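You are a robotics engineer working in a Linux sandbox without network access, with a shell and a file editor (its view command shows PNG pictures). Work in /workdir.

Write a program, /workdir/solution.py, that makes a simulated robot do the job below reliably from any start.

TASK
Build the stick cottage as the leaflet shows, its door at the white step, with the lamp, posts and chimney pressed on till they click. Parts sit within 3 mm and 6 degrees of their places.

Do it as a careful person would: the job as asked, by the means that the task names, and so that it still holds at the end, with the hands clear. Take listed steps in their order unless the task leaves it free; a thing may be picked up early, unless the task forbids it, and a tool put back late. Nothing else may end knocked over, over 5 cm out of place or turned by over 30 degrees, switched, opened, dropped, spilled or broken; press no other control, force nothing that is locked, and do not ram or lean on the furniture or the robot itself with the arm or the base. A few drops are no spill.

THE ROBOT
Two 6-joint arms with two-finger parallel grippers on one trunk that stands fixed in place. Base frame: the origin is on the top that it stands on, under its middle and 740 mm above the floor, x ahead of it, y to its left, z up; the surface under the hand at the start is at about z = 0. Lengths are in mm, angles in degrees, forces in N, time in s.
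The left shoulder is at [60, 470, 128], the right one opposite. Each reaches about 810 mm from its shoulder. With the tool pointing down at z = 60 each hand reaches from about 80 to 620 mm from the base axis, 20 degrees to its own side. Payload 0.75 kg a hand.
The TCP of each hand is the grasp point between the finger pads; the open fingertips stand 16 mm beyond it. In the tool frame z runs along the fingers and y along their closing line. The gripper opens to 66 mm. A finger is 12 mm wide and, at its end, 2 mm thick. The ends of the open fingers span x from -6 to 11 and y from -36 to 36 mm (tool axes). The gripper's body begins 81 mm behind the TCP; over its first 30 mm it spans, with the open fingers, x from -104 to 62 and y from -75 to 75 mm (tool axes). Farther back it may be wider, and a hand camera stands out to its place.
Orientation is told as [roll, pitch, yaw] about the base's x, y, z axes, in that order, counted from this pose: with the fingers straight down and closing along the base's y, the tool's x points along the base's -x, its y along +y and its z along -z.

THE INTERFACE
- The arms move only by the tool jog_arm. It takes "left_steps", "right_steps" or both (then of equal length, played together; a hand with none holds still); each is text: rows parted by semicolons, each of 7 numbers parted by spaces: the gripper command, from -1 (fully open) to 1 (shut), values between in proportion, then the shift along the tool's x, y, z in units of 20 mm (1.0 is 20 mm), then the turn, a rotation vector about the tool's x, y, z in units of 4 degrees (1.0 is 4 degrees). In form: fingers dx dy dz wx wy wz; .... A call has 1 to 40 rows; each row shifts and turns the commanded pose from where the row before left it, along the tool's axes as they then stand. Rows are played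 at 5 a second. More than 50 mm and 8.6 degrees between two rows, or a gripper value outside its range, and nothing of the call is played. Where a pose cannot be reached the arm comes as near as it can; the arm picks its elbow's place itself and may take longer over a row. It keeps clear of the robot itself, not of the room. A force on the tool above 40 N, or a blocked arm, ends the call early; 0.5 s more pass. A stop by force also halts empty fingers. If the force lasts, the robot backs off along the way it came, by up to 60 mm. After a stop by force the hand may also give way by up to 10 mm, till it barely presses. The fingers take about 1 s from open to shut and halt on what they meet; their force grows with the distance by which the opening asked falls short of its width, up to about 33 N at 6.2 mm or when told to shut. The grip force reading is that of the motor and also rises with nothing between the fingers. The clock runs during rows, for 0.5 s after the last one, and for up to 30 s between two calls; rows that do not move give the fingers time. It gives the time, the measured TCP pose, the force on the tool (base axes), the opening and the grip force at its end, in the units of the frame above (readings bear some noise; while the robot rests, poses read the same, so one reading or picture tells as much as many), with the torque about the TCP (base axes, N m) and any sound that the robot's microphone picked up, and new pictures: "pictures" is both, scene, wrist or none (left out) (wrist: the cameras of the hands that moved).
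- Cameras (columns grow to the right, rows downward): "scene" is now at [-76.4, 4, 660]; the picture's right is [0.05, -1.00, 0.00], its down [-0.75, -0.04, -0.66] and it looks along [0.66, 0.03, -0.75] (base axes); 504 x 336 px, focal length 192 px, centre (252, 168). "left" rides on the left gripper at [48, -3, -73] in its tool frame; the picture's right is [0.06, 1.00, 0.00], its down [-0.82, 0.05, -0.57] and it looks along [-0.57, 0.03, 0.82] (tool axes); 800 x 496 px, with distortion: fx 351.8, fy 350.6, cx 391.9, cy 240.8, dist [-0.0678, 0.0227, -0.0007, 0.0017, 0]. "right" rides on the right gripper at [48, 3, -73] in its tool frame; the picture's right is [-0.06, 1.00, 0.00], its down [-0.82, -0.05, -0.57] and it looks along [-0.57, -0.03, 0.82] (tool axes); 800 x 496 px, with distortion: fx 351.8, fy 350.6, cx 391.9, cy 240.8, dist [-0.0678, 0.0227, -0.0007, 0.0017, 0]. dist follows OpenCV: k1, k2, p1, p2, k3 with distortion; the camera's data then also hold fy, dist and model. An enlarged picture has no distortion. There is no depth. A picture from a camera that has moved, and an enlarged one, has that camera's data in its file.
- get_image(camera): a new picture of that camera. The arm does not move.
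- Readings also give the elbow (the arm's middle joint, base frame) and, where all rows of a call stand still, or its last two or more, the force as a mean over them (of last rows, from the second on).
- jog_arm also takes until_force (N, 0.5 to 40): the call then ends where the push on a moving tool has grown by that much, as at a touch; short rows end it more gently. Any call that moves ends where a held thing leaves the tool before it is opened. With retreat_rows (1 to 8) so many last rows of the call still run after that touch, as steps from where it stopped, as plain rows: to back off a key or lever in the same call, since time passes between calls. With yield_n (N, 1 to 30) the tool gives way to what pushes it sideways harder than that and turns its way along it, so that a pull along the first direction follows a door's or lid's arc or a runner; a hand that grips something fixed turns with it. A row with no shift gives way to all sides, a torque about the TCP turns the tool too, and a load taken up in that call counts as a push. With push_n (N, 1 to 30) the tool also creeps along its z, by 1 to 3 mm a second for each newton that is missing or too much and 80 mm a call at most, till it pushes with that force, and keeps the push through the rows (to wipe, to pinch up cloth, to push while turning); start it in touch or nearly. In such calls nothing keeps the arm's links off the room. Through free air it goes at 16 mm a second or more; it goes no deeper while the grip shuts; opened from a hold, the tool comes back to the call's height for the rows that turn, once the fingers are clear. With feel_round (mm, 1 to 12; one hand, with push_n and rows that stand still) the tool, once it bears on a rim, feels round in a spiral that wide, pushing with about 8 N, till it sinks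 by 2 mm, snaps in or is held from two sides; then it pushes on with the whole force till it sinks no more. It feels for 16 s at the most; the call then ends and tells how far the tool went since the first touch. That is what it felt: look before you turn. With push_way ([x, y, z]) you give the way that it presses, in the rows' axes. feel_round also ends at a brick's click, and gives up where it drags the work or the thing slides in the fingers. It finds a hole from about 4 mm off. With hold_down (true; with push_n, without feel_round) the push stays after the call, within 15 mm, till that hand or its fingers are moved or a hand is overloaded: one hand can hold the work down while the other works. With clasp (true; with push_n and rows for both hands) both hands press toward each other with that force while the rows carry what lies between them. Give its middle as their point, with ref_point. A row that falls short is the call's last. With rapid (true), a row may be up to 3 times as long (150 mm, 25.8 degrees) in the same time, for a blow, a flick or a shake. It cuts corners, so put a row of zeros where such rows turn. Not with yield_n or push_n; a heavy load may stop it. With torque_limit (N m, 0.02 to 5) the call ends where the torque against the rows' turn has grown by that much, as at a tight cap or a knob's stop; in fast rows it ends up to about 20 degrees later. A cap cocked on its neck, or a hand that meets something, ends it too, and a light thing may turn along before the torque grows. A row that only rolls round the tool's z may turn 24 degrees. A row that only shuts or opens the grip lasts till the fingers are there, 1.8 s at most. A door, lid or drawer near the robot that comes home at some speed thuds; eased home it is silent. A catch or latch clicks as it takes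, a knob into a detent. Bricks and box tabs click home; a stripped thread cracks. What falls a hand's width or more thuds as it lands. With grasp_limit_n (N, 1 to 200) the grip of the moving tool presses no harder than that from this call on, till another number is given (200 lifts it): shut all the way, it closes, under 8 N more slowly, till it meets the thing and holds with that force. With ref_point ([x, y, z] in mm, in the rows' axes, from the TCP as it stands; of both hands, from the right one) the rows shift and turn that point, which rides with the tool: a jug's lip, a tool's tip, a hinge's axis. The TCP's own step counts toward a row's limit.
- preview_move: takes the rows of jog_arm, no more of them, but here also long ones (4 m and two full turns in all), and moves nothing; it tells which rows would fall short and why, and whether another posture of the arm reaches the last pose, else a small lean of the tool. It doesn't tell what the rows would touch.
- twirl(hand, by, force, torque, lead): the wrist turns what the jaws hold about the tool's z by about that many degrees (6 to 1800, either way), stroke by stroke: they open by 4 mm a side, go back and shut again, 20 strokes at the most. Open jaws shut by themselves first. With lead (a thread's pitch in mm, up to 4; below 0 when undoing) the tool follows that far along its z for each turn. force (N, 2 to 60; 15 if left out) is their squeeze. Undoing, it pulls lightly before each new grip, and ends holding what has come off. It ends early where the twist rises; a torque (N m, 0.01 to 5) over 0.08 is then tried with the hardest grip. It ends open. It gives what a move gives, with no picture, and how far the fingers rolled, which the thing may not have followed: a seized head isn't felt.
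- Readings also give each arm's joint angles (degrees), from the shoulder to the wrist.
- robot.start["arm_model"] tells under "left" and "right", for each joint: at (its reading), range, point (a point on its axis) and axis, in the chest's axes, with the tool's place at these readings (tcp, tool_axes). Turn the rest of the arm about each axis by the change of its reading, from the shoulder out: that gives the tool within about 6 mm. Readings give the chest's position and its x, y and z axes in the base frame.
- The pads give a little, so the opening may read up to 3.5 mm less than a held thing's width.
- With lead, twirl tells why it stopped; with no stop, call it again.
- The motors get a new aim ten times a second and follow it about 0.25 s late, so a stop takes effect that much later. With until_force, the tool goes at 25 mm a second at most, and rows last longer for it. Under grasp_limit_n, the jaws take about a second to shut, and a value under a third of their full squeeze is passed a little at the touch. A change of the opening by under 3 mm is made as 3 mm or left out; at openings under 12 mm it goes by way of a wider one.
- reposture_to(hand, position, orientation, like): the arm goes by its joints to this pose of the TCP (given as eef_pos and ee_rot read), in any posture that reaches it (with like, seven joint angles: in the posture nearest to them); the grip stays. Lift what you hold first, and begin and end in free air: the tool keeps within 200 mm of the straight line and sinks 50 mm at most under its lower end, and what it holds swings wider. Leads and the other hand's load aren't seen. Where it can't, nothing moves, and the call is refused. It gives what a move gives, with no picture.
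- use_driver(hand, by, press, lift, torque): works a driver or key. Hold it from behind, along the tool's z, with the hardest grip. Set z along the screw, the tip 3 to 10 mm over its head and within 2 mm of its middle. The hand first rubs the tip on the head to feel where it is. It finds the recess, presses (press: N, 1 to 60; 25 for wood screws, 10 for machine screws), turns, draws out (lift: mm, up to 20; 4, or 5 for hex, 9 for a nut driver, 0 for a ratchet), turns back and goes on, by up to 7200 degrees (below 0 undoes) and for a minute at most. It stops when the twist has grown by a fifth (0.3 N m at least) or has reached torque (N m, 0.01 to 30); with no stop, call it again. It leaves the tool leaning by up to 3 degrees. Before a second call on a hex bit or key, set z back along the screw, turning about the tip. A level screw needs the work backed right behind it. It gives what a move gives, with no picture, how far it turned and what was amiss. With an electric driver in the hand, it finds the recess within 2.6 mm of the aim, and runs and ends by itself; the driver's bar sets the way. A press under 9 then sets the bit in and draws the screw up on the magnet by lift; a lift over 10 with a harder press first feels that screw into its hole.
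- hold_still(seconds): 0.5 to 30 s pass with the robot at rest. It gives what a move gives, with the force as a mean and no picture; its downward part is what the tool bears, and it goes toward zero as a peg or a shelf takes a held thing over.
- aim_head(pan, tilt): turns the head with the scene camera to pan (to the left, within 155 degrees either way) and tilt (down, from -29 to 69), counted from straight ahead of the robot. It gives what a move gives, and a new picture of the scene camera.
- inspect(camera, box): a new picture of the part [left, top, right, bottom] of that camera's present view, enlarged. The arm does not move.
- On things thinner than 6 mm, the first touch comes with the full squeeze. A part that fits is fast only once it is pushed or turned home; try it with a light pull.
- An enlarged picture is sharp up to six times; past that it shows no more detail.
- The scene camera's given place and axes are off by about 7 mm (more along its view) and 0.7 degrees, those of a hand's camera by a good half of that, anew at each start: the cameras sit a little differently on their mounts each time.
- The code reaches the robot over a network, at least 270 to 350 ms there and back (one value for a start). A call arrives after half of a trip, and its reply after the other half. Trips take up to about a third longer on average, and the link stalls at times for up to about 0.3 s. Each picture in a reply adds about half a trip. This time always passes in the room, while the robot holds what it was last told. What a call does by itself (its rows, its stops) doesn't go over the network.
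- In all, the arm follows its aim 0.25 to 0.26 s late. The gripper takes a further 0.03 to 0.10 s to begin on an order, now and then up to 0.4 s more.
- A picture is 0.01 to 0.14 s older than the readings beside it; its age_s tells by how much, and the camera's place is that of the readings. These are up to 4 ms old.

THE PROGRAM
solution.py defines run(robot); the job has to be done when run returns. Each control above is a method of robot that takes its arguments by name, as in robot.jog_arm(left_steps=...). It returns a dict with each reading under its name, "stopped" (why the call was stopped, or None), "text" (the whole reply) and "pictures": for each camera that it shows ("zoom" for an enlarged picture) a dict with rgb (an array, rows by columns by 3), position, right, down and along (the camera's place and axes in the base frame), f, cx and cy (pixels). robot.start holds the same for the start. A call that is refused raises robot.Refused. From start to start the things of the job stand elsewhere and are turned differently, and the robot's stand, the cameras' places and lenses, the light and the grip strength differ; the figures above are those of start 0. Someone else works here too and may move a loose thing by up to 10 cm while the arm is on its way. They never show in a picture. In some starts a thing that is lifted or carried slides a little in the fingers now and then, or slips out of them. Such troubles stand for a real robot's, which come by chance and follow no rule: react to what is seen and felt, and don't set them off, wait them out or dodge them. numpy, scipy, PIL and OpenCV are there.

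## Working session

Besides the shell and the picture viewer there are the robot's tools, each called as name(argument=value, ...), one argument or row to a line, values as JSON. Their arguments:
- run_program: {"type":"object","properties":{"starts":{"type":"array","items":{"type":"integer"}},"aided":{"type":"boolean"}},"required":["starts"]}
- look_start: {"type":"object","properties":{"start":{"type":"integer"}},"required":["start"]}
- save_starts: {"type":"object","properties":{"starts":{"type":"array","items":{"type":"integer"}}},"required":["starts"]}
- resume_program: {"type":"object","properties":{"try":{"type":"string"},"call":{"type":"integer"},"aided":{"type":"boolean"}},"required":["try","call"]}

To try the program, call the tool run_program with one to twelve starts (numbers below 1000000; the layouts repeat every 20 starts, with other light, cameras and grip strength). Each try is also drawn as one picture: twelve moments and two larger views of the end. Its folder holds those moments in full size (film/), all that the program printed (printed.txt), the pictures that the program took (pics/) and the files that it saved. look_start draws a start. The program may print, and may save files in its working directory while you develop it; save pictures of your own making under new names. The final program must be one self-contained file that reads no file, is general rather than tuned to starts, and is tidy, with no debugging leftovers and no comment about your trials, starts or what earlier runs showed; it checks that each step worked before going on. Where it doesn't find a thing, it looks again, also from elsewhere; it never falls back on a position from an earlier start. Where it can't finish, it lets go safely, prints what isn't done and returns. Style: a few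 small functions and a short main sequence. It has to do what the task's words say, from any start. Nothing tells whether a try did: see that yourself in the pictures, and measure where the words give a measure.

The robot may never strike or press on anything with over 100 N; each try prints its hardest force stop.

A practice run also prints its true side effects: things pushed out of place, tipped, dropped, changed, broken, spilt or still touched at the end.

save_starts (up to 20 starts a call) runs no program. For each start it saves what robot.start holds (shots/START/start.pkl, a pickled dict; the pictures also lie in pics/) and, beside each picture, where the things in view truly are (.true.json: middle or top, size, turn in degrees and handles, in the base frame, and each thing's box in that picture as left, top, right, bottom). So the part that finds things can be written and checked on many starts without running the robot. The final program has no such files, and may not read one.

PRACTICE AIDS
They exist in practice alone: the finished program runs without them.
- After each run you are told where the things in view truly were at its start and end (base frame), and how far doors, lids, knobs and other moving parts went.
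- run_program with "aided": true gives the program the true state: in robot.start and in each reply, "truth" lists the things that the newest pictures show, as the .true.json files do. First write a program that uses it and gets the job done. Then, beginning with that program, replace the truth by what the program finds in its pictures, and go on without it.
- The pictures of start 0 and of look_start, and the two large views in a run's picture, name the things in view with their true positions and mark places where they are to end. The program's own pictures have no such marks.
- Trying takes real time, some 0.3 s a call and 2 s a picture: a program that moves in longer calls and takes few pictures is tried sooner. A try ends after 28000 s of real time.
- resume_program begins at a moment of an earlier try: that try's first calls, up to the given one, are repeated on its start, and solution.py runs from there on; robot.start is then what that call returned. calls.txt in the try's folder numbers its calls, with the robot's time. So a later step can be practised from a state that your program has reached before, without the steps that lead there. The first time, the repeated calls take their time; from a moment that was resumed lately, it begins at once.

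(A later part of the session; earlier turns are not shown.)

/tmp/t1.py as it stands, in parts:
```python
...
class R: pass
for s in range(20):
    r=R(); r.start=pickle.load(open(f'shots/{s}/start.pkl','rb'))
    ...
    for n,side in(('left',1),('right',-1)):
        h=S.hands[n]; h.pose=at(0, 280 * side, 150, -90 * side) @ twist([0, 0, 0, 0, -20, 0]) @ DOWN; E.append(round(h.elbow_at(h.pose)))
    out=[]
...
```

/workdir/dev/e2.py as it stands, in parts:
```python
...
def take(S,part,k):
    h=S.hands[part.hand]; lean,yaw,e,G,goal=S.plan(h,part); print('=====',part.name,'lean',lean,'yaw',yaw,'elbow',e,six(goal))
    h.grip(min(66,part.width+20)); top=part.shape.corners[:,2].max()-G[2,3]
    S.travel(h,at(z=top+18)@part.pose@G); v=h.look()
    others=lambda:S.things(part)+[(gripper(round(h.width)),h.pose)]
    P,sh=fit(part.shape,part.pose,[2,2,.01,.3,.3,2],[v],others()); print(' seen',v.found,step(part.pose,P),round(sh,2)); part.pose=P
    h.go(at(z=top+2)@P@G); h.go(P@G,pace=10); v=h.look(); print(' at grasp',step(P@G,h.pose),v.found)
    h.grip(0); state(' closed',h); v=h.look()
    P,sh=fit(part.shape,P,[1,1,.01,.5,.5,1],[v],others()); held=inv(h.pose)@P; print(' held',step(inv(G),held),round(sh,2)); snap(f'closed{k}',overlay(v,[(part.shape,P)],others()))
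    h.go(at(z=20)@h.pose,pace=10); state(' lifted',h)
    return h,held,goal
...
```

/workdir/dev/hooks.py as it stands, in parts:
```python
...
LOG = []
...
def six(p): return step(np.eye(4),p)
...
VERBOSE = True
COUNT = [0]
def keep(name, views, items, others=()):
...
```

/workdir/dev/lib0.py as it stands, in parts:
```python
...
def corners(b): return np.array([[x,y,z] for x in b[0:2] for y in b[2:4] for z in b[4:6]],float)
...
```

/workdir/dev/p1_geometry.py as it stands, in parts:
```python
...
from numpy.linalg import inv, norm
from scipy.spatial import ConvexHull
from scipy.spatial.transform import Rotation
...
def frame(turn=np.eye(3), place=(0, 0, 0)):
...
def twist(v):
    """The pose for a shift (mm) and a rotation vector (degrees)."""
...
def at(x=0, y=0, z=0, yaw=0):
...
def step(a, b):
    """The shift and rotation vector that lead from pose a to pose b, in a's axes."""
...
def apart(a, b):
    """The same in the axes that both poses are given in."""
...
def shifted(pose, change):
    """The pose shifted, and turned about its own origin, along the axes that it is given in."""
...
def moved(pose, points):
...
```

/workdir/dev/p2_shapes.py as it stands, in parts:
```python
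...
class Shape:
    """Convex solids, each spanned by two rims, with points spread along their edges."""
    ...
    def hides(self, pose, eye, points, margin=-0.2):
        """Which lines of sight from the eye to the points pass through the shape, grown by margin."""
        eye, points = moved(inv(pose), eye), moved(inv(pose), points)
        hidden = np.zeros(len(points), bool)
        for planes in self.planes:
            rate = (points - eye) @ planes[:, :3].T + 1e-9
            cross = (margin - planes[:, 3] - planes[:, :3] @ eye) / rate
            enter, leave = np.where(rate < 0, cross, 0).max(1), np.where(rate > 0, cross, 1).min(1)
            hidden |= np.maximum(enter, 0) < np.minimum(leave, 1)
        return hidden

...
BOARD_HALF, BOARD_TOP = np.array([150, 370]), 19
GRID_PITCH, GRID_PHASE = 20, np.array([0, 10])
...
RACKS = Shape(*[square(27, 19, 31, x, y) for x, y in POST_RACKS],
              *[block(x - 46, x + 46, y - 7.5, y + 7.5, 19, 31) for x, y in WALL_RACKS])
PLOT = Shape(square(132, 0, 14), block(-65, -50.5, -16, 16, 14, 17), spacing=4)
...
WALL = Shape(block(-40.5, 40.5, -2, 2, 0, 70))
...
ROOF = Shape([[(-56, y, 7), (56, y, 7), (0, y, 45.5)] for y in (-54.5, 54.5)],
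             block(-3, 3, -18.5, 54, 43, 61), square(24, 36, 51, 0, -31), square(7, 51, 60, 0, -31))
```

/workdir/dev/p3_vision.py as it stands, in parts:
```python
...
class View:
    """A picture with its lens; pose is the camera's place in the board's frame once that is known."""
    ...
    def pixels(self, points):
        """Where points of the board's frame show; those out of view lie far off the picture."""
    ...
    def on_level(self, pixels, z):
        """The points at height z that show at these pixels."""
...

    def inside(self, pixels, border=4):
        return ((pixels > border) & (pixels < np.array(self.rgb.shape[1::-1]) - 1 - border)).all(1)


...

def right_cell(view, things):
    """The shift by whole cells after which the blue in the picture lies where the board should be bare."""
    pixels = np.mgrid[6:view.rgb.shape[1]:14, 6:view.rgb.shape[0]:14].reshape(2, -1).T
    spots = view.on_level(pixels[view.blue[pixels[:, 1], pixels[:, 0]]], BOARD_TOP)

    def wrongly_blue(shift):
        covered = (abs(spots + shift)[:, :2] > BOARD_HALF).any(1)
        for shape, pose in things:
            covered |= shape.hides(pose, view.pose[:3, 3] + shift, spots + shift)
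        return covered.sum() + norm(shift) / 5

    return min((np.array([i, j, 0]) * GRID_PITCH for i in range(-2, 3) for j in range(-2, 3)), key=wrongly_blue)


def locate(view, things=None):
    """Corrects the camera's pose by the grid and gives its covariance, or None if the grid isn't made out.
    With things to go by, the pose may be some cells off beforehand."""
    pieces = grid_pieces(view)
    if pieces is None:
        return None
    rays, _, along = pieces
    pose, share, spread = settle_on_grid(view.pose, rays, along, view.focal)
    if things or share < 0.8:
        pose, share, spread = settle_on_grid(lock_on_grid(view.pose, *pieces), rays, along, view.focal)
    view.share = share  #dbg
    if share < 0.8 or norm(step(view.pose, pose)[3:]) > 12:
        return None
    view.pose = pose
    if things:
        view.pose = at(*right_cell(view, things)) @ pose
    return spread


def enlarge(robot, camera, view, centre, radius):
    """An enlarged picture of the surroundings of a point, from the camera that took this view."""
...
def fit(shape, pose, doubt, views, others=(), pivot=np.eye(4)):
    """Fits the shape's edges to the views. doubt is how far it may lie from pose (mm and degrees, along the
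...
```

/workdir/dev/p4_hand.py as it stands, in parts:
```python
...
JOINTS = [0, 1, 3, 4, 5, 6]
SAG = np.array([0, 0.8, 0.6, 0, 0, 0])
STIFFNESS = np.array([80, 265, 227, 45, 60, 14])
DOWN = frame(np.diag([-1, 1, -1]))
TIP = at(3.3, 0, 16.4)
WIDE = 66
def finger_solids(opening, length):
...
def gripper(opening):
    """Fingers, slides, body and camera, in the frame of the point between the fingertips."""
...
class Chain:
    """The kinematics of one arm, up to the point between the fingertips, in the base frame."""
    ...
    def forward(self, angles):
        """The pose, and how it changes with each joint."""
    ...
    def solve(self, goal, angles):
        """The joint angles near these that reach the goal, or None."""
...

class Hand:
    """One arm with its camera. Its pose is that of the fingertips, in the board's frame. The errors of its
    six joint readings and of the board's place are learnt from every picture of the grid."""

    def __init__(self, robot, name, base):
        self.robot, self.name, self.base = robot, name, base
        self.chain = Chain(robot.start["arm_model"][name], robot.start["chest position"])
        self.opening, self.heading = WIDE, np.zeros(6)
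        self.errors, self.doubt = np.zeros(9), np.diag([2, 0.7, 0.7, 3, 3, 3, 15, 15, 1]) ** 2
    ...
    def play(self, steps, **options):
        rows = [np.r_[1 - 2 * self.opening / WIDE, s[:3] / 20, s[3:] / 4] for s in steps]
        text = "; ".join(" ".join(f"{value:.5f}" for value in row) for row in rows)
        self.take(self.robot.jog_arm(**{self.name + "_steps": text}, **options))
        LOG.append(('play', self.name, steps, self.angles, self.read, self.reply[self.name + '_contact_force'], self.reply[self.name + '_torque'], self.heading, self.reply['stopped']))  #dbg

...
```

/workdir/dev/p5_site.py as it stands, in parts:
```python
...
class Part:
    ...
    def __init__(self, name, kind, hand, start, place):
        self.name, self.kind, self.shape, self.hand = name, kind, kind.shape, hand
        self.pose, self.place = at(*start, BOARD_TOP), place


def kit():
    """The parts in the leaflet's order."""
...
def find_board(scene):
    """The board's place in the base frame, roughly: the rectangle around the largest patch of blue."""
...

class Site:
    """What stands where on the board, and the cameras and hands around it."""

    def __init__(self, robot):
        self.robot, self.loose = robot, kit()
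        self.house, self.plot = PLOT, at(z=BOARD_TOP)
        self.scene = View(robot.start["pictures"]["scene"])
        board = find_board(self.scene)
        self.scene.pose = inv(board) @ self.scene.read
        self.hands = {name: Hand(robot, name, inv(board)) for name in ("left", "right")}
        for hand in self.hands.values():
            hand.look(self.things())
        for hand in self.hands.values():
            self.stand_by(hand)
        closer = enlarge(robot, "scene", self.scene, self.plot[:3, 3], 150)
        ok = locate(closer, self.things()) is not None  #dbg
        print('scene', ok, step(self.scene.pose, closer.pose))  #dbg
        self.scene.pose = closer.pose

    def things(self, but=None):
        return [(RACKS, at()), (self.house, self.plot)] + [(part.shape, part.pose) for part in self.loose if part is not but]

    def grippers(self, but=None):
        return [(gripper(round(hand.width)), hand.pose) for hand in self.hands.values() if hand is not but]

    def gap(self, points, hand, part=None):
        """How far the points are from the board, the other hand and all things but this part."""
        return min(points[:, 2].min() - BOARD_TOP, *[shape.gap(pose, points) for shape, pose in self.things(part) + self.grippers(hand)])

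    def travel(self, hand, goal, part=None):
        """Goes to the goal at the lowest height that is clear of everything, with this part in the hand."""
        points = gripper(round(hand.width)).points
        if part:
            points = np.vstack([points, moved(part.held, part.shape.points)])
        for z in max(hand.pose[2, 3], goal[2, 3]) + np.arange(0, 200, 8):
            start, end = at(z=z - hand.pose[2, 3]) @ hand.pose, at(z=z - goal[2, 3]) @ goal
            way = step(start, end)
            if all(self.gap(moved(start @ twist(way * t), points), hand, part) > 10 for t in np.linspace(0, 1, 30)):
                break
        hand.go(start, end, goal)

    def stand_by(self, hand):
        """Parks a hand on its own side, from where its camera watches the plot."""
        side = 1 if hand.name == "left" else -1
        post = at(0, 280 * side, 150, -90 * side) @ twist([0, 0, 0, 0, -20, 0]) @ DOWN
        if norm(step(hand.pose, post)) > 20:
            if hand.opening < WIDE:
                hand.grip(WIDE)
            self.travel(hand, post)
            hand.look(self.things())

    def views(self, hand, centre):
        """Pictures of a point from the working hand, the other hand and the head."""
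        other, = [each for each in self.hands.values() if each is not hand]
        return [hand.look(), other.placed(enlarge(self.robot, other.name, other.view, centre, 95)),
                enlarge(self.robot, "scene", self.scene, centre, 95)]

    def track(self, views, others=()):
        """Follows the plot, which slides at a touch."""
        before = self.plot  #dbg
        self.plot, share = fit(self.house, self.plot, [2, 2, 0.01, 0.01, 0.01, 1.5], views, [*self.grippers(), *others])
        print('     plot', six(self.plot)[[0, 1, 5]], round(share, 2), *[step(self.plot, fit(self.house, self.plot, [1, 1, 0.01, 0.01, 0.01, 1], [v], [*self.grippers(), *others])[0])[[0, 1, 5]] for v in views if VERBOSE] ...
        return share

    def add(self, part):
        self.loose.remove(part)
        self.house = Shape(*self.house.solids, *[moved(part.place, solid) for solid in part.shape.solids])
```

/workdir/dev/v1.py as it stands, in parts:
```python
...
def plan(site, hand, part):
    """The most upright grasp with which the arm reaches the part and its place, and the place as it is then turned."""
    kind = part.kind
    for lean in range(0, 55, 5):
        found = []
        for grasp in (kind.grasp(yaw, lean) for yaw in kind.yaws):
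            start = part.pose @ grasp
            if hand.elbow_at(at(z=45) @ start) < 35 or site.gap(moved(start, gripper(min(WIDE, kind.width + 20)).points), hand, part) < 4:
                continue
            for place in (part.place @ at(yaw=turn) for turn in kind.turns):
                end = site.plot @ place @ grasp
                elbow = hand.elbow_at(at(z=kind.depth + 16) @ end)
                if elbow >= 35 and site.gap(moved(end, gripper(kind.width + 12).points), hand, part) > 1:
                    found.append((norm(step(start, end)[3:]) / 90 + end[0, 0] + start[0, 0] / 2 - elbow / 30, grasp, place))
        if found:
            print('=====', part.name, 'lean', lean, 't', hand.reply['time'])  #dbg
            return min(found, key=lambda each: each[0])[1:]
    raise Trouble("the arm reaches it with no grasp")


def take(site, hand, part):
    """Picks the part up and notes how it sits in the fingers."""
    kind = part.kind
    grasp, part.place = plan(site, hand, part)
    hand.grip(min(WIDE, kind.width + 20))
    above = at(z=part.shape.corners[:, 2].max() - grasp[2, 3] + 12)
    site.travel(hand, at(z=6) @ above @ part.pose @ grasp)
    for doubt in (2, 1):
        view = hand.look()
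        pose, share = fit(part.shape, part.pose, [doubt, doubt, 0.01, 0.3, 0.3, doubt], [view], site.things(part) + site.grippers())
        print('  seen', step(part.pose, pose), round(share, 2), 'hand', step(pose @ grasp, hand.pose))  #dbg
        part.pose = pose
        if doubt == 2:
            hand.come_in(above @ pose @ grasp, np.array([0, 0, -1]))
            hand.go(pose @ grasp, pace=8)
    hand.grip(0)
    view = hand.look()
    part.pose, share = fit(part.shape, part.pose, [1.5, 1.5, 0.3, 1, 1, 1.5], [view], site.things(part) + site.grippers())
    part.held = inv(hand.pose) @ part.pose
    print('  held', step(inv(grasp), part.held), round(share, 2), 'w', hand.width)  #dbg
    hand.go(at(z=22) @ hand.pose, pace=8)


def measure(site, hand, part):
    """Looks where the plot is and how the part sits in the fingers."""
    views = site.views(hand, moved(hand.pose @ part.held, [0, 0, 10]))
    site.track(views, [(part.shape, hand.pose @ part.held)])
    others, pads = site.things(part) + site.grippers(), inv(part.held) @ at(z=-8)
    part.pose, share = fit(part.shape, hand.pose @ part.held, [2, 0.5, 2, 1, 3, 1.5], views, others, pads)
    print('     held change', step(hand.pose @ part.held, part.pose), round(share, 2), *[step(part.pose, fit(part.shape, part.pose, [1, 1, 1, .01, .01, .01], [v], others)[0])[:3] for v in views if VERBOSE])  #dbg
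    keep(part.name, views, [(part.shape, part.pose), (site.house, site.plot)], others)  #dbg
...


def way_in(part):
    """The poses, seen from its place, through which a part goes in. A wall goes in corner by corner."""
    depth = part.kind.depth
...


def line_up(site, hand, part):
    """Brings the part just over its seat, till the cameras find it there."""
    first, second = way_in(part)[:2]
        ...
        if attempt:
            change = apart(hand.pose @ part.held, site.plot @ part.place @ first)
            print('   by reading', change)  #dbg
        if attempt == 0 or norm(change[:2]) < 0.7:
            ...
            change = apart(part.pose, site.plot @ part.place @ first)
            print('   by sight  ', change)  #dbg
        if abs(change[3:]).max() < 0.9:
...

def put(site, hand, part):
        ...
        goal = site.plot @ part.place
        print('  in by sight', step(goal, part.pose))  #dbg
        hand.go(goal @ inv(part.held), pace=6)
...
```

```bash
cd /workdir; ./py - <<'E'
p='dev/p2_shapes.py'; s=open(p).read()
s=s.replace("hidden |= np.maximum(enter, 0) < np.minimum(leave, 1)","hidden |= (0 < enter) & (enter < np.minimum(leave, 1))")
open(p,'w').write(s)

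p='dev/p3_vision.py'; s=open(p).read()
old=s[s.index('def right_cell'):s.index('def locate')]
new='''def cover(eye, spots, things, margin=0):
    """Which lines of sight these things, grown by margin, stand in."""
    return np.any([shape.hides(pose, eye, spots, margin) for shape, pose in things], axis=0)


def right_cell(view, things):
    """The shift by whole cells after which the blue in the picture lies where the board should be bare."""
    spots, blue = view.samples(14)

    def wrongly_blue(shift):
        bare = spots[blue] + shift
        return np.sum((abs(bare[:, :2]) > BOARD_HALF).any(1) | cover(view.pose[:3, 3] + shift, bare, things)) + norm(shift) / 5

    return min((np.array([i, j, 0]) * GRID_PITCH for i in range(-2, 3) for j in range(-2, 3)), key=wrongly_blue)


'''
s=s.replace(old,new)
s=s.replace('''    def inside(self''','''    def samples(self, spacing):
        """Points at the board's height that show at evenly spread pixels, and which of them are blue."""
        rows, columns = np.mgrid[:self.rgb.shape[0]:spacing, :self.rgb.shape[1]:spacing].reshape(2, -1)
        return self.on_level(np.c_[columns, rows], BOARD_TOP), self.blue[rows, columns]

    def inside(self''')
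s+='''

def evidence(view, others, spacing):
    """Spots on the board with 1 where something that is none of the others hides it, and -1 where it is bare."""
    spots, blue = view.samples(spacing)
    unknown = (abs(spots[:, :2]) < BOARD_HALF - 4).all(1) & ~cover(view.pose[:3, 3], spots, others, 2.5)
    return spots, np.where(blue, -1, unknown)


def misfit(view, shape, pose, others):
    """The share of the picture around the shape that doesn't go with its outline."""
    spots, sign = evidence(view, others, 5)
    inner, outer, near = [shape.hides(pose, view.pose[:3, 3], spots, margin) for margin in (-1.5, 1.5, 8)]
    return np.sum(inner & (sign < 0) | near & ~outer & (sign > 0)) / max(np.sum(near & (sign != 0)), 1)


def search(view, shape, poses, others):
    """Slides the shape's outline in each of the poses over what the others don't account for. Gives the poses
    shifted to where they cover most of it."""
    spacing = 2
    spots, sign = evidence(view, others, spacing)
    size = -(-np.array(view.rgb.shape[:2]) // spacing)
    found = []
    for pose in poses:
        for _ in range(2):
            outline = shape.hides(pose, view.pose[:3, 3], spots).reshape(size).astype(np.float32)
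            match = fftconvolve(sign.reshape(size), outline[::-1, ::-1])
            shift = (np.unravel_index(match.argmax(), match.shape) - size + 1)[::-1] * spacing
            middle = moved(pose, shape.corners.mean(0))
            pose = at(*view.on_level(view.pixels([middle]) + shift, middle[2])[0] - middle) @ pose
        found.append((match.max(), pose))
    best = max(score for score, _ in found)
    return [pose for score, pose in found if score > max(0.85 * best, 10)]
'''
open(p,'w').write(s)
p='dev/p1_geometry.py'; s=open(p).read()
s=s.replace("from scipy.spatial import ConvexHull","from scipy.signal import fftconvolve\nfrom scipy.spatial import ConvexHull")
open(p,'w').write(s)

p='dev/p4_hand.py'; s=open(p).read()
s=s[:s.index('class Hand:')]+'''def eased(count):
    t = np.arange(1, count + 1) / count
    return t - np.sin(2 * np.pi * t) / 4 / np.pi


def rows_for(way, mm, degrees):
    return int(np.ceil(max(norm(way[:3]) / mm, norm(way[3:]) / degrees, 0.01)))


class Hand:
    """One arm with its camera. Its pose is that of the fingertips, in the board's frame. The errors of its
    six joint readings and of the board's place are learnt from every picture of the grid."""

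    def __init__(self, robot, name, base):
        self.robot, self.name, self.base = robot, name, base
        self.chain = Chain(robot.start["arm_model"][name], robot.start["chest position"])
        self.opening, self.heading, self.other = WIDE, np.zeros(6), None
        self.errors, self.doubt = np.zeros(9), np.diag([2, 0.7, 0.7, 3, 3, 3, 15, 15, 1]) ** 2
        self.note(robot.start)
        self.view = View(robot.start["pictures"][name])
        self.view.pose = inv(self.read) @ self.view.read
        fingers, _ = fit(Shape(*finger_solids(WIDE, 37.5)), np.eye(4), [3, 3, 3, 0.3, 0.3, 0.3], [self.view])
        self.eye = inv(fingers) @ self.view.pose

    def note(self, reply):
        self.reply, self.width = reply, reply[self.name + "_gripper_width"]
        turn = Rotation.from_euler("xyz", reply[self.name + "_ee_rot"], degrees=True).as_matrix()
        self.read = frame(turn, reply[self.name + "_eef_pos"]) @ DOWN @ TIP
        joints = np.array(reply[self.name + "_joint angles"])[JOINTS]
        finer = self.chain.solve(self.read, joints)
        self.angles = joints if finer is None else finer

    @property
    def pose(self):
        return self.pose_at(self.angles)

    @property
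    def radius(self):
        return norm(self.read[:2, 3] - self.chain.point[1, :2])

    def pose_at(self, angles, more_error=0):
        errors = self.errors + more_error
        return at(*errors[6:]) @ self.base @ self.chain.forward(angles + errors[:6])[0]

    def angles_for(self, pose, near=None):
        """The joint angles for a pose, near the given ones or else in the usual posture. None if out of reach."""
        pose = inv(at(*self.errors[6:]) @ self.base) @ pose
        if near is None:
            x, y = pose[:2, 3] - self.chain.point[1, :2]
            waist, yaw = np.degrees([np.arctan2(y, x), np.arctan2(-pose[1, 0], -pose[0, 0])]) * self.chain.axis[0, 2]
            near = np.array([waist, 20, 70, 0, 90, (waist - yaw + 180) % 360 - 180])
        angles = self.chain.solve(pose, near + self.errors[:6])
        return None if angles is None else angles - self.errors[:6]

    def elbow_at(self, pose):
        """How far the elbow is bent with the hand at this pose; below zero if the arm doesn't reach it well."""
        angles = self.angles_for(pose)
        return -1 if angles is None or abs(angles[5]) > 150 or abs(angles[4]) < 15 else angles[2]

    def raised(self, angles, z):
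        """The joint angles with the fingertips taken up to z; at full stretch the shoulder alone does that."""
        pose = self.pose_at(angles)
        rise = max(z - pose[2, 3], 0)
        upright = self.angles_for(at(z=rise) @ pose, angles)
        if upright is not None and upright[2] > 30:
            return upright
        return angles - np.eye(6)[1] * rise / abs(self.chain.forward(angles)[1][2, 1])

    def look(self, things=None):
        """A picture of the hand's camera, whose grid corrects the errors. Its place must be roughly known
        unless there are things to go by."""
        camera = self.pose @ self.eye
        self.view = View(self.robot.get_image(camera=self.name)["pictures"][self.name], camera)
        spread = locate(self.view, things)
        self.view.on_grid = False
        if spread is not None:
            miss = apart(camera, self.view.pose)
            slope = np.array([apart(camera, self.pose_at(self.angles, 0.01 * unit) @ self.eye) for unit in np.eye(9)]).T / 0.01
            weight = inv(slope @ self.doubt @ slope.T + spread + np.diag([0.2] * 3 + [0.06] * 3) ** 2)
            self.view.on_grid = miss @ weight @ miss < 150
            if miss @ weight @ miss > 40: print('      look', self.name, miss, np.sqrt(np.diag(spread)), round(miss @ weight @ miss, 1))  #dbg
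        else: print('      no grid', self.name)  #dbg
        if self.view.on_grid:
            gain = self.doubt @ slope.T @ weight
            self.errors = self.errors + gain @ miss
            self.doubt = self.doubt - gain @ slope @ self.doubt + np.diag([0.01] * 3 + [0.03] * 3 + [0.1] * 3) ** 2
        self.view.pose = self.pose @ self.eye
        return self.view

    def play(self, steps, **options):
        rows = [np.r_[1 - 2 * self.opening / WIDE, s[:3] / 20, s[3:] / 4] for s in steps]
        text = "; ".join(" ".join(f"{value:.5f}" for value in row) for row in rows)
        reply = self.robot.jog_arm(**{self.name + "_steps": text}, **options)
        self.note(reply)
        self.other.note(reply)
        if reply['stopped'] or 'heard' in reply['text']: print('      !!', reply['time'], reply['stopped'], [l for l in reply['text'].split('\\n') if 'heard' in l], 'w', self.width)  #dbg

    def grip(self, opening, **options):
        self.opening = opening
        self.play([np.zeros(6)] * 3, **options)

    def drive(self, aims, **options):
        """Plays the changes between these aims of the joints. False if it was stopped."""
        poses = [self.chain.forward(aim - SAG)[0] @ inv(TIP) for aim in aims]
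        steps = []
        for start, end in zip(poses, poses[1:]):
            way = step(start, end)
            count = rows_for(way, 45, 8)
            steps += [step(twist(way * i / count), twist(way * (i + 1) / count)) for i in range(count)]
        steps += [np.zeros(6)] * 2
        for first in range(0, len(steps), 40):
            self.play(steps[first:first + 40], **options)
            if self.reply["stopped"]:
                return False
        return True

    def follow(self, path, **options):
        """Moves through these joint angles. Each joint that turns back is led by its slack."""
        slack = np.array([0.3, 0.0013 * self.radius, 0.33, 0.15, 0.2, 0.33])
        turned, aims = self.angles, [self.angles + slack * self.heading]
        for angles in path:
            moving = abs(angles - turned) > 0.06
            self.heading, turned = np.where(moving, np.sign(angles - turned), self.heading), np.where(moving, angles, turned)
            aims.append(angles + slack * self.heading)
        return self.drive(aims, **options)

    def swing(self, *stops):
        """Moves by the joints through these angles."""
        path = [self.angles]
        for end in stops:
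            start = path[-1]
            path += [start + (end - start) * t for t in eased(rows_for(step(self.pose_at(start), self.pose_at(end)), 25, 5))]
        return self.follow(path[1:])

    def path(self, poses):
        path = [self.angles]
        for pose in poses:
            path.append(self.angles_for(pose, path[-1]))
            if path[-1] is None:
                raise Trouble(f"the {self.name} arm does not reach that far")
        return path[1:]

    def go(self, *goals, pace, **options):
        """Moves along straight lines, by about pace mm or degrees a row."""
        poses = [self.pose]
        for goal in goals:
            start, way = poses[-1], step(poses[-1], goal)
            poses += [start @ twist(way * t) for t in eased(rows_for(way, pace, pace))]
        return self.follow(self.path(poses[1:]), **options)

    def come_in(self, goal, way):
        """Backs off and eases in to the goal along way, every joint from the side that it will go on from.
        Friction then leaves the same error each time, which a second call takes out."""
        end, back = self.path([goal, at(*-12 * np.array(way)) @ goal])
        back = back - end
        aside = np.where(back > 0.3, 0.7, -0.7)
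        out = [self.angles + back / 2, end + back + aside / 2, end + back + aside, end + back + aside]
        was = self.angles, self.heading  #dbg
        done = self.follow(out + [end + back * t ** 1.6 + aside * max(1.25 * t - 0.25, 0) ** 1.6 for t in np.linspace(0.9, 0, 10)])
        LOG.append(('in', self.name, *was, end, back, self.angles, self.heading))  #dbg
        return done

    def press(self, start, end):
        """Changes the downward push from start to end (N) by bending the joints' springs."""
        bend = np.degrees(-np.degrees(self.chain.forward(self.angles)[1][2]) / 1000 / STIFFNESS)
        return self.drive([self.angles + bend * force for force in np.linspace(start, end, 2 + int(abs(end - start) / 3))])


class Trouble(Exception):
    """The job can't go on."""


class Lost(Trouble):
    """The part isn't where it was thought to be."""
'''
open(p,'w').write(s)

p='dev/p5_site.py'; s=open(p).read()
s=s.replace("self.pose, self.place = at(*start, BOARD_TOP), place","self.pose, self.place, self.held = at(*start, BOARD_TOP), place, None")
s=s[:s.index('class Site:')]+'''class Site:
    """What stands where on the board, and the cameras and hands around it."""

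    def __init__(self, robot):
        self.robot, self.loose = robot, kit()
        self.house, self.plot = PLOT, at(z=BOARD_TOP)
        self.scene = View(robot.start["pictures"]["scene"])
        board = find_board(self.scene)
        self.scene.pose = inv(board) @ self.scene.read
        self.hands = {name: Hand(robot, name, inv(board)) for name in ("left", "right")}
        self.hands["left"].other, self.hands["right"].other = self.hands["right"], self.hands["left"]
        for hand in self.hands.values():
            hand.look(self.things())
        for hand in self.hands.values():
            self.stand_by(hand)
        closer = enlarge(robot, "scene", self.scene, self.plot[:3, 3], 150)
        ok = locate(closer, self.things()) is not None  #dbg
        print('scene', ok, step(self.scene.pose, closer.pose))  #dbg
        self.scene.pose = closer.pose

    def things(self, but=None):
        return [(RACKS, at()), (self.house, self.plot)] + [(part.shape, part.pose) for part in self.loose if part is not but]

    def grippers(self, but=None):
        return [(gripper(round(hand.width)), hand.pose) for hand in self.hands.values() if hand is not but]

    def gap(self, points, hand, part=None):
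        """How far the points are from the board, the other hand and all things but this part."""
        return min(points[:, 2].min() - BOARD_TOP, *[shape.gap(pose, points) for shape, pose in self.things(part) + self.grippers(hand)])

    def travel(self, hand, goal, part=None):
        """Goes up, across and down to the goal, high enough to clear everything with this part in the hand."""
        points = gripper(round(hand.width)).points
        if part:
            points = np.vstack([points, moved(part.held, part.shape.points)])
        end = hand.angles_for(goal)
        if end is None:
            raise Trouble(f"the {hand.name} arm does not reach that far")
        for z in range(90, 300, 8):
            across = np.linspace(hand.raised(hand.angles, z), hand.raised(end, z), 25)
            swept = (moved(hand.pose_at(angles), points) for angles in across)
            if all(each[:, 2].min() > 85 and self.gap(each, hand, part) > 12 for each in swept):
                break
        else: print('      no clear way')  #dbg
        return hand.swing(across[0], across[-1], end)

    def stand_by(self, hand):
        """Parks a hand on its own side, from where its camera watches the plot."""
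        side = 1 if hand.name == "left" else -1
        post = at(0, 280 * side, 150, -90 * side) @ twist([0, 0, 0, 0, -20, 0]) @ DOWN
        if norm(step(hand.pose, post)) > 20:
            self.travel(hand, post)
            hand.grip(WIDE)
            hand.look(self.things())

    def views(self, hand, centre):
        """Pictures of a point from the working hand, the other hand and the head."""
        hand.other.view.pose = hand.other.pose @ hand.other.eye
        return [hand.look(), enlarge(self.robot, hand.other.name, hand.other.view, centre, 95),
                enlarge(self.robot, "scene", self.scene, centre, 95)]

    def track(self, views, others=()):
        """Follows the plot, which slides at a touch."""
        self.plot, share = fit(self.house, self.plot, [2, 2, 0.01, 0.01, 0.01, 1.5], views, [*self.grippers(), *others])
        print('     plot', six(self.plot)[[0, 1, 5]], round(share, 2), *[step(self.plot, fit(self.house, self.plot, [1, 1, 0.01, 0.01, 0.01, 1], [v], [*self.grippers(), *others])[0])[[0, 1, 5]] for v in views if VERBOSE])  #dbg
        return share

    def spot(self, hand, part, doubt):
        """Measures a part that lies before the hand's camera."""
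        view, others = hand.look(), self.things(part) + self.grippers()
        pose, share = fit(part.shape, part.pose, [doubt, doubt, 0.3, 0.5, 0.5, doubt], [view], others)
        wrong = misfit(view, part.shape, pose, others)
        print('  seen', step(part.pose, pose), round(share, 2), round(wrong, 3))  #dbg
        if doubt > 2: dump(part.name, view, pose, others)  #dbg
        if share < 0.28 or wrong > 0.12:
            raise Lost("it is not where it was")
        part.pose = pose

    def find(self, hand, part):
        """Looks for a part over the board around its last place, with the hand out of the way."""
        self.stand_by(hand)
        view = enlarge(self.robot, "scene", self.scene, part.pose[:3, 3], 170)
        others = self.things(part) + self.grippers()
        turns = [part.pose @ at(yaw=yaw) for yaw in range(0, part.kind.turns.step, 15)]
        fits = [fit(part.shape, pose, [3, 3, 0.01, 0.01, 0.01, 5], [view, hand.look()], others) for pose in search(view, part.shape, turns, others)]
        print('  find', [(six(p)[[0, 1, 5]], round(s, 2)) for p, s in fits])  #dbg
        if not fits:
            raise Trouble("it is nowhere to be seen")
        part.pose = max(fits, key=lambda each: each[1])[0]

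    def add(self, part):
        self.loose.remove(part)
        self.house = Shape(*self.house.solids, *[moved(part.place, solid) for solid in part.shape.solids])
'''
open(p,'w').write(s)
E
cat >> dev/hooks.py <<'E'
def dump(name, view, pose, others):
    COUNT[0] += 1
    d = {**view.__dict__, 'slopes': None, 'blue': None, 'rgb': view.rgb.astype(np.uint8)}
    pickle.dump((name, d, pose, [(s.solids, p) for s, p in others]), open(f'd{COUNT[0]:03d}_{name.replace(" ", "_")}.pkl', 'wb'))
def truth(site, keys):
    T = site.robot.get_image(camera='scene').get('truth', [])
    print('  truth', [(t['name'], t['centre'], t['yaw'], t['tilt']) for t in T if any(k in t['name'] for k in keys)])
E
cat > dev/p6_job.py <<'E'


# ---------------------------------------------------------------- the job

def plan(site, hand, part):
    """The most upright grasp with which the arm reaches the part and its place, and the place as it is then turned."""
    kind = part.kind
    for lean in range(0, 60, 5):
        found = []
        for grasp in (kind.grasp(yaw, lean) for yaw in kind.yaws):
            start = part.pose @ grasp
            if hand.elbow_at(at(z=55) @ start) < 35 or site.gap(moved(start, gripper(kind.width + 20).points), hand, part) < 4:
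                continue
            for place in (part.place @ at(yaw=turn) for turn in kind.turns):
                end = site.plot @ place @ grasp
                elbow = hand.elbow_at(at(z=kind.depth + 16) @ end)
                if elbow >= 40 and site.gap(moved(end, gripper(kind.width + 12).points), hand, part) > 1:
                    found.append((norm(step(start, end)[3:]) / 90 + end[0, 0] + start[0, 0] / 2 - elbow / 30, grasp, place))
        if found:
            print('=====', part.name, 'lean', lean, 't', hand.reply['time'])  #dbg
            return min(found, key=lambda each: each[0])[1:]
    raise Trouble("the arm reaches it with no grasp")


def check_grip(hand, part):
    if not max(part.kind.width - 4, 0.6) < hand.width < part.kind.width + 2:
        raise Lost("it is not in the fingers")


def take(site, hand, part):
    """Picks the part up and notes how it sits in the fingers."""
    grasp, part.place = plan(site, hand, part)
    hand.grip(part.kind.width + 20)
    above = part.shape.corners[:, 2].max() - grasp[2, 3] + 10
    site.travel(hand, at(z=above + 10) @ part.pose @ grasp)
    site.spot(hand, part, 3)
    for _ in range(4):
        hand.come_in(at(z=above) @ part.pose @ grasp, (0, 0, -1))
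        miss = apart(hand.pose, part.pose @ grasp)
        if norm(miss[:2]) < 1.2:
            break
    hand.go(at(z=miss[2]) @ hand.pose, pace=6)
    site.spot(hand, part, 1)
    print('  at grasp', step(part.pose @ grasp, hand.pose))  #dbg
    hand.grip(0)
    check_grip(hand, part)
    part.pose, share = fit(part.shape, part.pose, [1.5, 1.5, 0.3, 1, 1, 1.5], [hand.look()], site.things(part) + site.grippers())
    part.held = inv(hand.pose) @ part.pose
    print('  held', step(inv(grasp), part.held), round(share, 2), 'w', hand.width)  #dbg
    hand.go(at(z=20) @ hand.pose, pace=6)


def measure(site, hand, part):
    """Looks where the plot is and how the part sits in the fingers."""
    check_grip(hand, part)
    views = site.views(hand, moved(hand.pose @ part.held, [0, 0, 10]))
    site.track(views, [(part.shape, hand.pose @ part.held)])
    others, pads = site.things(part) + site.grippers(), inv(part.held) @ at(z=-8)
    part.pose, share = fit(part.shape, hand.pose @ part.held, [2, 0.5, 2, 1, 3, 1.5], views, others, pads)
    print('     held change', step(hand.pose @ part.held, part.pose), round(share, 2), *[step(part.pose, fit(part.shape, part.pose, [1, 1, 1, .01, .01, .01], [v], others)[0])[:3] for v in views if VERBOSE])  #dbg
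    keep(part.name, views, [(part.shape, part.pose), (site.house, site.plot)], others)  #dbg
    part.held = inv(hand.pose) @ part.pose


def way_in(part):
    """The poses, seen from its place, through which a part goes in. A wall goes in corner by corner."""
    depth = part.kind.depth
    if part.shape is not WALL:
        return [at(z=depth + 4), at(z=-1)]
    side = 1 if part.held[0, 0] > 0 else -1
    tilted = [twist([side * x, 0, depth + z, 0, side * 5, 0]) @ at(-side * 40.5) for x, z in ((39, 4), (41.2, -8))]
    return [*tilted, at(z=depth - 18)]


def line_up(site, hand, part):
    """Brings the part just over its seat, till the cameras find it there."""
    def miss():
        return apart(hand.pose @ part.held, site.plot @ part.place @ first)

    first, second = way_in(part)[:2]
    way = apart(site.plot @ part.place @ first, site.plot @ part.place @ second)[:3]
    change = miss()
    for attempt in range(16):
        hand.come_in(shifted(hand.pose @ part.held, change) @ inv(part.held), way / norm(way))
        limit = np.array([1, 1, 3, 1.3, 1.3, 1.3]) * (0.6 + 0.03 * attempt) * (1 if part.shape in (WALL, ROOF) else 1.4)
        print('   by reading', miss())  #dbg
        if attempt == 0 or (abs(miss()) < limit).all():
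            measure(site, hand, part)
            print('   by sight  ', miss())  #dbg
            if attempt and (abs(miss()) < limit).all():
                return
        change = miss() * np.where(abs(miss()) > limit, np.where(abs(miss()) > 2 * limit, 1, 0.75), [0.5, 0.5, 0.5, 0, 0, 0])
    raise Trouble("the hand does not settle over its seat")


def height(site, hand, part):
    """How far the held part is above its place."""
    return (inv(site.plot @ part.place) @ hand.pose @ part.held)[2, 3]


def lower(site, hand, part):
    """Lowers the lined-up part into its seat. False if it stands on something on the way."""
    first, *rest = [site.plot @ part.place @ pose for pose in way_in(part)]
    off = at(z=first[2, 3] - part.pose[2, 3]) @ part.pose @ inv(first)
    hand.go(*[off @ pose @ inv(part.held) for pose in rest], pace=2.5)
    print('  in', step(site.plot @ part.place, hand.pose @ part.held), hand.reply[hand.name + '_contact_force'])  #dbg
    if part.shape is WALL:
        measure(site, hand, part)
        ends = moved(inv(site.plot @ part.place) @ part.pose, [(-40.5, 0, 0), (40.5, 0, 0)])
        print('  in by sight', step(site.plot @ part.place, part.pose), ends.ravel())  #dbg
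        if abs(ends[:, 1]).max() > 2.2 or ends[:, 2].max() > part.kind.depth - 8:
            return False
        hand.go(at(z=-0.5) @ site.plot @ part.place @ inv(part.held), pace=5)
        print('  down', step(site.plot @ part.place, hand.pose @ part.held), hand.reply[hand.name + '_contact_force'])  #dbg
    return True


def seat(site, hand, part):
    """Presses the part home and takes the load off again. False if it doesn't go home or doesn't click."""
    force, home = 0, False
    for more in (7, 15, 22, 27, 31) if part.kind.clicks else (4,):
        hand.press(force, more)
        force, left = more, height(site, hand, part)
        print('  press', force, step(site.plot @ part.place, hand.pose @ part.held), hand.reply[hand.name + '_contact_force'])  #dbg
        home = "snap" in hand.reply["text"] if part.kind.clicks else left < 4
        if home or hand.reply["stopped"] or not -6 < left < 5.5:
            break
    if not hand.reply["stopped"]:
        hand.press(force, 0)
    return home


def put(site, hand, part):
    """Carries the held part to its place, seats it and lets go."""
    site.travel(hand, at(z=8) @ site.plot @ part.place @ way_in(part)[0] @ inv(part.held), part)
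    for _ in range(4):
        check_grip(hand, part)
        line_up(site, hand, part)
        if lower(site, hand, part) and seat(site, hand, part):
            break
        print('  AGAIN')  #dbg
        hand.go(at(z=part.kind.depth + 10 - height(site, hand, part)) @ hand.pose, pace=4)
    else:
        raise Trouble("it does not go into its seat")
    hand.grip(part.kind.width + 12)
    part.pose, part.held = site.plot @ part.place, None
    hand.go(hand.pose @ at(z=-45), pace=8)


def confirm(site, hand, part):
    """Whether the part is seen to sit at its place."""
    views = site.views(hand, moved(part.pose, [0, 0, 30]))
    site.track(views, [(part.shape, part.pose)])
    part.pose, share = fit(part.shape, site.plot @ part.place, [1.5, 1.5, 2, 1.5, 1.5, 2], views, site.things(part) + site.grippers())
    print('  FINAL', part.name, step(site.plot @ part.place, part.pose), round(share, 2))  #dbg
    keep(part.name + ' final', views, [(part.shape, part.pose), (site.house, site.plot)], site.things(part) + site.grippers())  #dbg
    pickle.dump(LOG, open('log.pkl', 'wb'))  #dbg
    if part.name in ('roof', 'chimney'): truth(site, ('roof', 'chim', 'plot'))  #dbg
    return True


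def build_in(site, part):
    hand = site.hands[part.hand]
    site.stand_by(hand.other)
    for _ in range(4):
        try:
            take(site, hand, part)
            put(site, hand, part)
            if confirm(site, hand, part):
                return site.add(part)
        except Lost as lost:
            print('  LOST', part.name, lost)  #dbg
            truth(site, (part.name.split()[-1],))  #dbg
            site.find(hand, part)
    raise Trouble("it could not be put in place")


def run(robot):
    site = Site(robot)
    try:
        while site.loose:
            build_in(site, site.loose[0])
    except Trouble as trouble:
        print(f"Stopped at the {site.loose[0].name}: {trouble}. Not built in:", ", ".join(part.name for part in site.loose))
    for hand in site.hands.values():
        site.stand_by(hand)
E
./mk; sed -i 's/h.pose=at(0, 280/h.angles=h.angles_for(at(0, 280/; s/@ DOWN; E.append(round(h.elbow_at(h.pose)))/@ DOWN); E.append(h.angles[[2,3,4]].round())/; s/for s in range(20)/for s in (0,1,3,4,9,12,15,19)/' /tmp/t1.py; ./py /tmp/t1.py
```

```text
0 [367.0, -6.0] [array([109.,  20.,  68.]), array([108.,  20.,  70.])] 0/-0>-0 25/-90>-90 10/-90>-90 0/90>90 0/-0>-0 25/-0>-90 0/180>180 0/-0>-0 5/-0>90 15/90>90 5/90>90
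1 [315.0, 52.0] [array([121.,  20.,  71.]), array([113.,  18.,  64.])] 5/60>60 0/-0>-0 0/-0>-0 0/-0>-0 0/-0>-0 0/-0>90 0/-0>-0 10/-0>-0 15/-0>90 20/90>90 15/90>90
3 [364.0, -70.0] [array([103.,  18.,  66.]), array([113.,  21.,  73.])] 0/-0>-0 45/-90>-90 30/-90>-90 20/-90>-90 5/-0>-0 40/-0>-90 30/-0>-0 0/-0>-0 0/-0>90 0/-90>-90 0/-90>-90
4 [364.0, 80.0] [array([113.,  21.,  73.]), array([101.,  18.,  66.])] 20/30>30 5/-0>-0 0/-0>-0 0/-0>-0 0/-0>-0 0/-0>90 0/-0>-0 35/-0>-0 25/-0>90 35/90>90 30/90>90
9 [314.0, 80.0] [array([122.,  21.,  73.]), array([110.,  17.,  63.])] 15/30>30 0/-0>-0 0/-0>-0 0/-0>-0 0/-0>-0 0/-0>90 0/-0>-0 25/-0>-0 20/-0>90 25/90>90 20/90>90
12 [367.0, 65.0] [array([113.,  21.,  72.]), array([101.,  19.,  67.])] 15/60>60 10/-0>-0 0/-0>-0 0/-0>-0 0/-0>-0 5/-0>-90 0/-0>-0 30/-0>-0 25/-0>90 30/90>90 25/90>90
15 [214.0, -20.0] [array([130.,  16.,  64.]), array([134.,  18.,  69.])] 0/-0>-0 10/-90>-90 0/-0>-0 0/-0>-0 0/-0>-0 5/-0>-90 0/-0>-0 0/-0>-0 0/-0>90 0/90>90 0/90>90
19 [216.0, 39.0] [array([136.,  18.,  71.]), array([127.,  16.,  63.])] 0/-0>-0 0/-0>-0 0/-0>-0 0/-0>-0 0/-0>-0 0/-0>-90 0/-0>-0 0/-0>-0 0/-0>90 5/90>90 0/90>90
```

```bash
cd /workdir; ls; cat mk; wc -l dev/p*.py dev/hooks.py solution.py
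```

```text
dev
dev_bak_0930
mk
pics
py
runs
shots
solution.py
start0
#!/bin/bash
cd /workdir/dev; cat p1_geometry.py p2_shapes.py p3_vision.py p4_hand.py hooks.py p5_site.py p6_job.py > v1.py; cat v1.py "$@" > ../solution.py
    53 dev/p1_geometry.py
    61 dev/p2_shapes.py
   267 dev/p3_vision.py
   232 dev/p4_hand.py
   145 dev/p5_site.py
   186 dev/p6_job.py
     4 dev/pic.py
    16 dev/plot.py
    37 dev/hooks.py
   981 solution.py
  1982 total
```

```bash
cd /workdir; cat dev/p1_geometry.py dev/p2_shapes.py
```

```text
"""Builds the stick cottage: lamp, four posts, four walls, roof and chimney, in the leaflet's order.

All places are in the frame of the craft board (origin under its middle, x away from the robot, z up
from the table). The cameras find their own place from the grid printed on the board, and the parts
are measured by fitting their edges in the pictures.
"""
from functools import cache

import cv2
import numpy as np
from numpy.linalg import inv, norm
from scipy.signal import fftconvolve
from scipy.spatial import ConvexHull
from scipy.spatial.transform import Rotation


# ---------------------------------------------------------------- poses

def frame(turn=np.eye(3), place=(0, 0, 0)):
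    pose = np.eye(4)
    pose[:3, :3], pose[:3, 3] = turn, place
    return pose


def twist(v):
    """The pose for a shift (mm) and a rotation vector (degrees)."""
    return frame(Rotation.from_rotvec(v[3:], degrees=True).as_matrix(), v[:3])


def at(x=0, y=0, z=0, yaw=0):
    return twist([x, y, z, 0, 0, yaw])


def step(a, b):
    """The shift and rotation vector that lead from pose a to pose b, in a's axes."""
    d = inv(a) @ b
    return np.r_[d[:3, 3], Rotation.from_matrix(d[:3, :3]).as_rotvec(degrees=True)]


def apart(a, b):
    """The same in the axes that both poses are given in."""
    return (step(a, b).reshape(2, 3) @ a[:3, :3].T).ravel()


def shifted(pose, change):
    """The pose shifted, and turned about its own origin, along the axes that it is given in."""
    return frame(twist(change)[:3, :3] @ pose[:3, :3], pose[:3, 3] + change[:3])


def moved(pose, points):
    return np.asarray(points) @ pose[:3, :3].T + pose[:3, 3]


# ---------------------------------------------------------------- shapes

def block(x0, x1, y0, y1, z0, z1):
    return [[(x0, y0, z), (x1, y0, z), (x1, y1, z), (x0, y1, z)] for z in (z0, z1)]


def square(width, z0, z1, x=0, y=0):
    return block(x - width / 2, x + width / 2, y - width / 2, y + width / 2, z0, z1)


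def drum(*rims):
    angles = np.radians(np.arange(0, 360, 12))
    return [[(r * np.cos(a), r * np.sin(a), z) for a in angles] for r, z in rims]


class Shape:
    """Convex solids, each spanned by two rims, with points spread along their edges."""

    def __init__(self, *solids, spacing=2.5):
        self.solids = solids = [np.array(s, float) for s in solids]
        self.corners = np.vstack([s.reshape(-1, 3) for s in solids])
        self.planes = [np.unique(ConvexHull(s.reshape(-1, 3)).equations.round(5), axis=0) for s in solids]
        edges = [(a, b) for s in solids for rim in s for a, b in zip(rim, np.roll(rim, 1, 0))]
        edges += [pair for s in solids if s.shape[1] <= 4 for pair in zip(*s)]
        points, tangents = [], []
        for a, b in edges:
            count = int(np.ceil(norm(b - a) / spacing))
            points += [a + (b - a) * (i + 0.5) / count for i in range(count)]
            tangents += [(b - a) / norm(b - a)] * count
        self.points, self.tangents = np.array(points), np.array(tangents)

    def hides(self, pose, eye, points, margin=-0.2):
        """Which lines of sight from the eye to the points pass through the shape, grown by margin."""
        eye, points = moved(inv(pose), eye), moved(inv(pose), points)
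        hidden = np.zeros(len(points), bool)
        for planes in self.planes:
            rate = (points - eye) @ planes[:, :3].T + 1e-9
            cross = (margin - planes[:, 3] - planes[:, :3] @ eye) / rate
            enter, leave = np.where(rate < 0, cross, 0).max(1), np.where(rate > 0, cross, 1).min(1)
            hidden |= (0 < enter) & (enter < np.minimum(leave, 1))
        return hidden

    def gap(self, pose, points):
        """About how far the nearest of the points is from the shape; below zero inside it."""
        points = moved(inv(pose), points)
        return min((points @ planes[:, :3].T + planes[:, 3]).max(1).min() for planes in self.planes)


BOARD_HALF, BOARD_TOP = np.array([150, 370]), 19
GRID_PITCH, GRID_PHASE = 20, np.array([0, 10])
POST_RACKS = [(45, 125), (-45, 125), (45, 180), (-45, 180)]
WALL_RACKS = [(62, 305), (-55, 245), (62, -315), (-55, -315)]
RACKS = Shape(*[square(27, 19, 31, x, y) for x, y in POST_RACKS],
              *[block(x - 46, x + 46, y - 7.5, y + 7.5, 19, 31) for x, y in WALL_RACKS])
PLOT = Shape(square(132, 0, 14), block(-65, -50.5, -16, 16, 14, 17), spacing=4)
LAMP = Shape(drum((20, 0), (20, 17)), drum((16.5, 17), (9, 24)))
POST = Shape(square(16, 1, 10), square(8, 10, 80), *[square(5.5, 10, 80, x, y) for x in (-5.25, 5.25) for y in (-5.25, 5.25)])
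WALL = Shape(block(-40.5, 40.5, -2, 2, 0, 70))
CHIMNEY = Shape(square(17.6, 0, 27), square(20.6, 27, 30), spacing=1.5)
ROOF = Shape([[(-56, y, 7), (56, y, 7), (0, y, 45.5)] for y in (-54.5, 54.5)],
             block(-3, 3, -18.5, 54, 43, 61), square(24, 36, 51, 0, -31), square(7, 51, 60, 0, -31))
```

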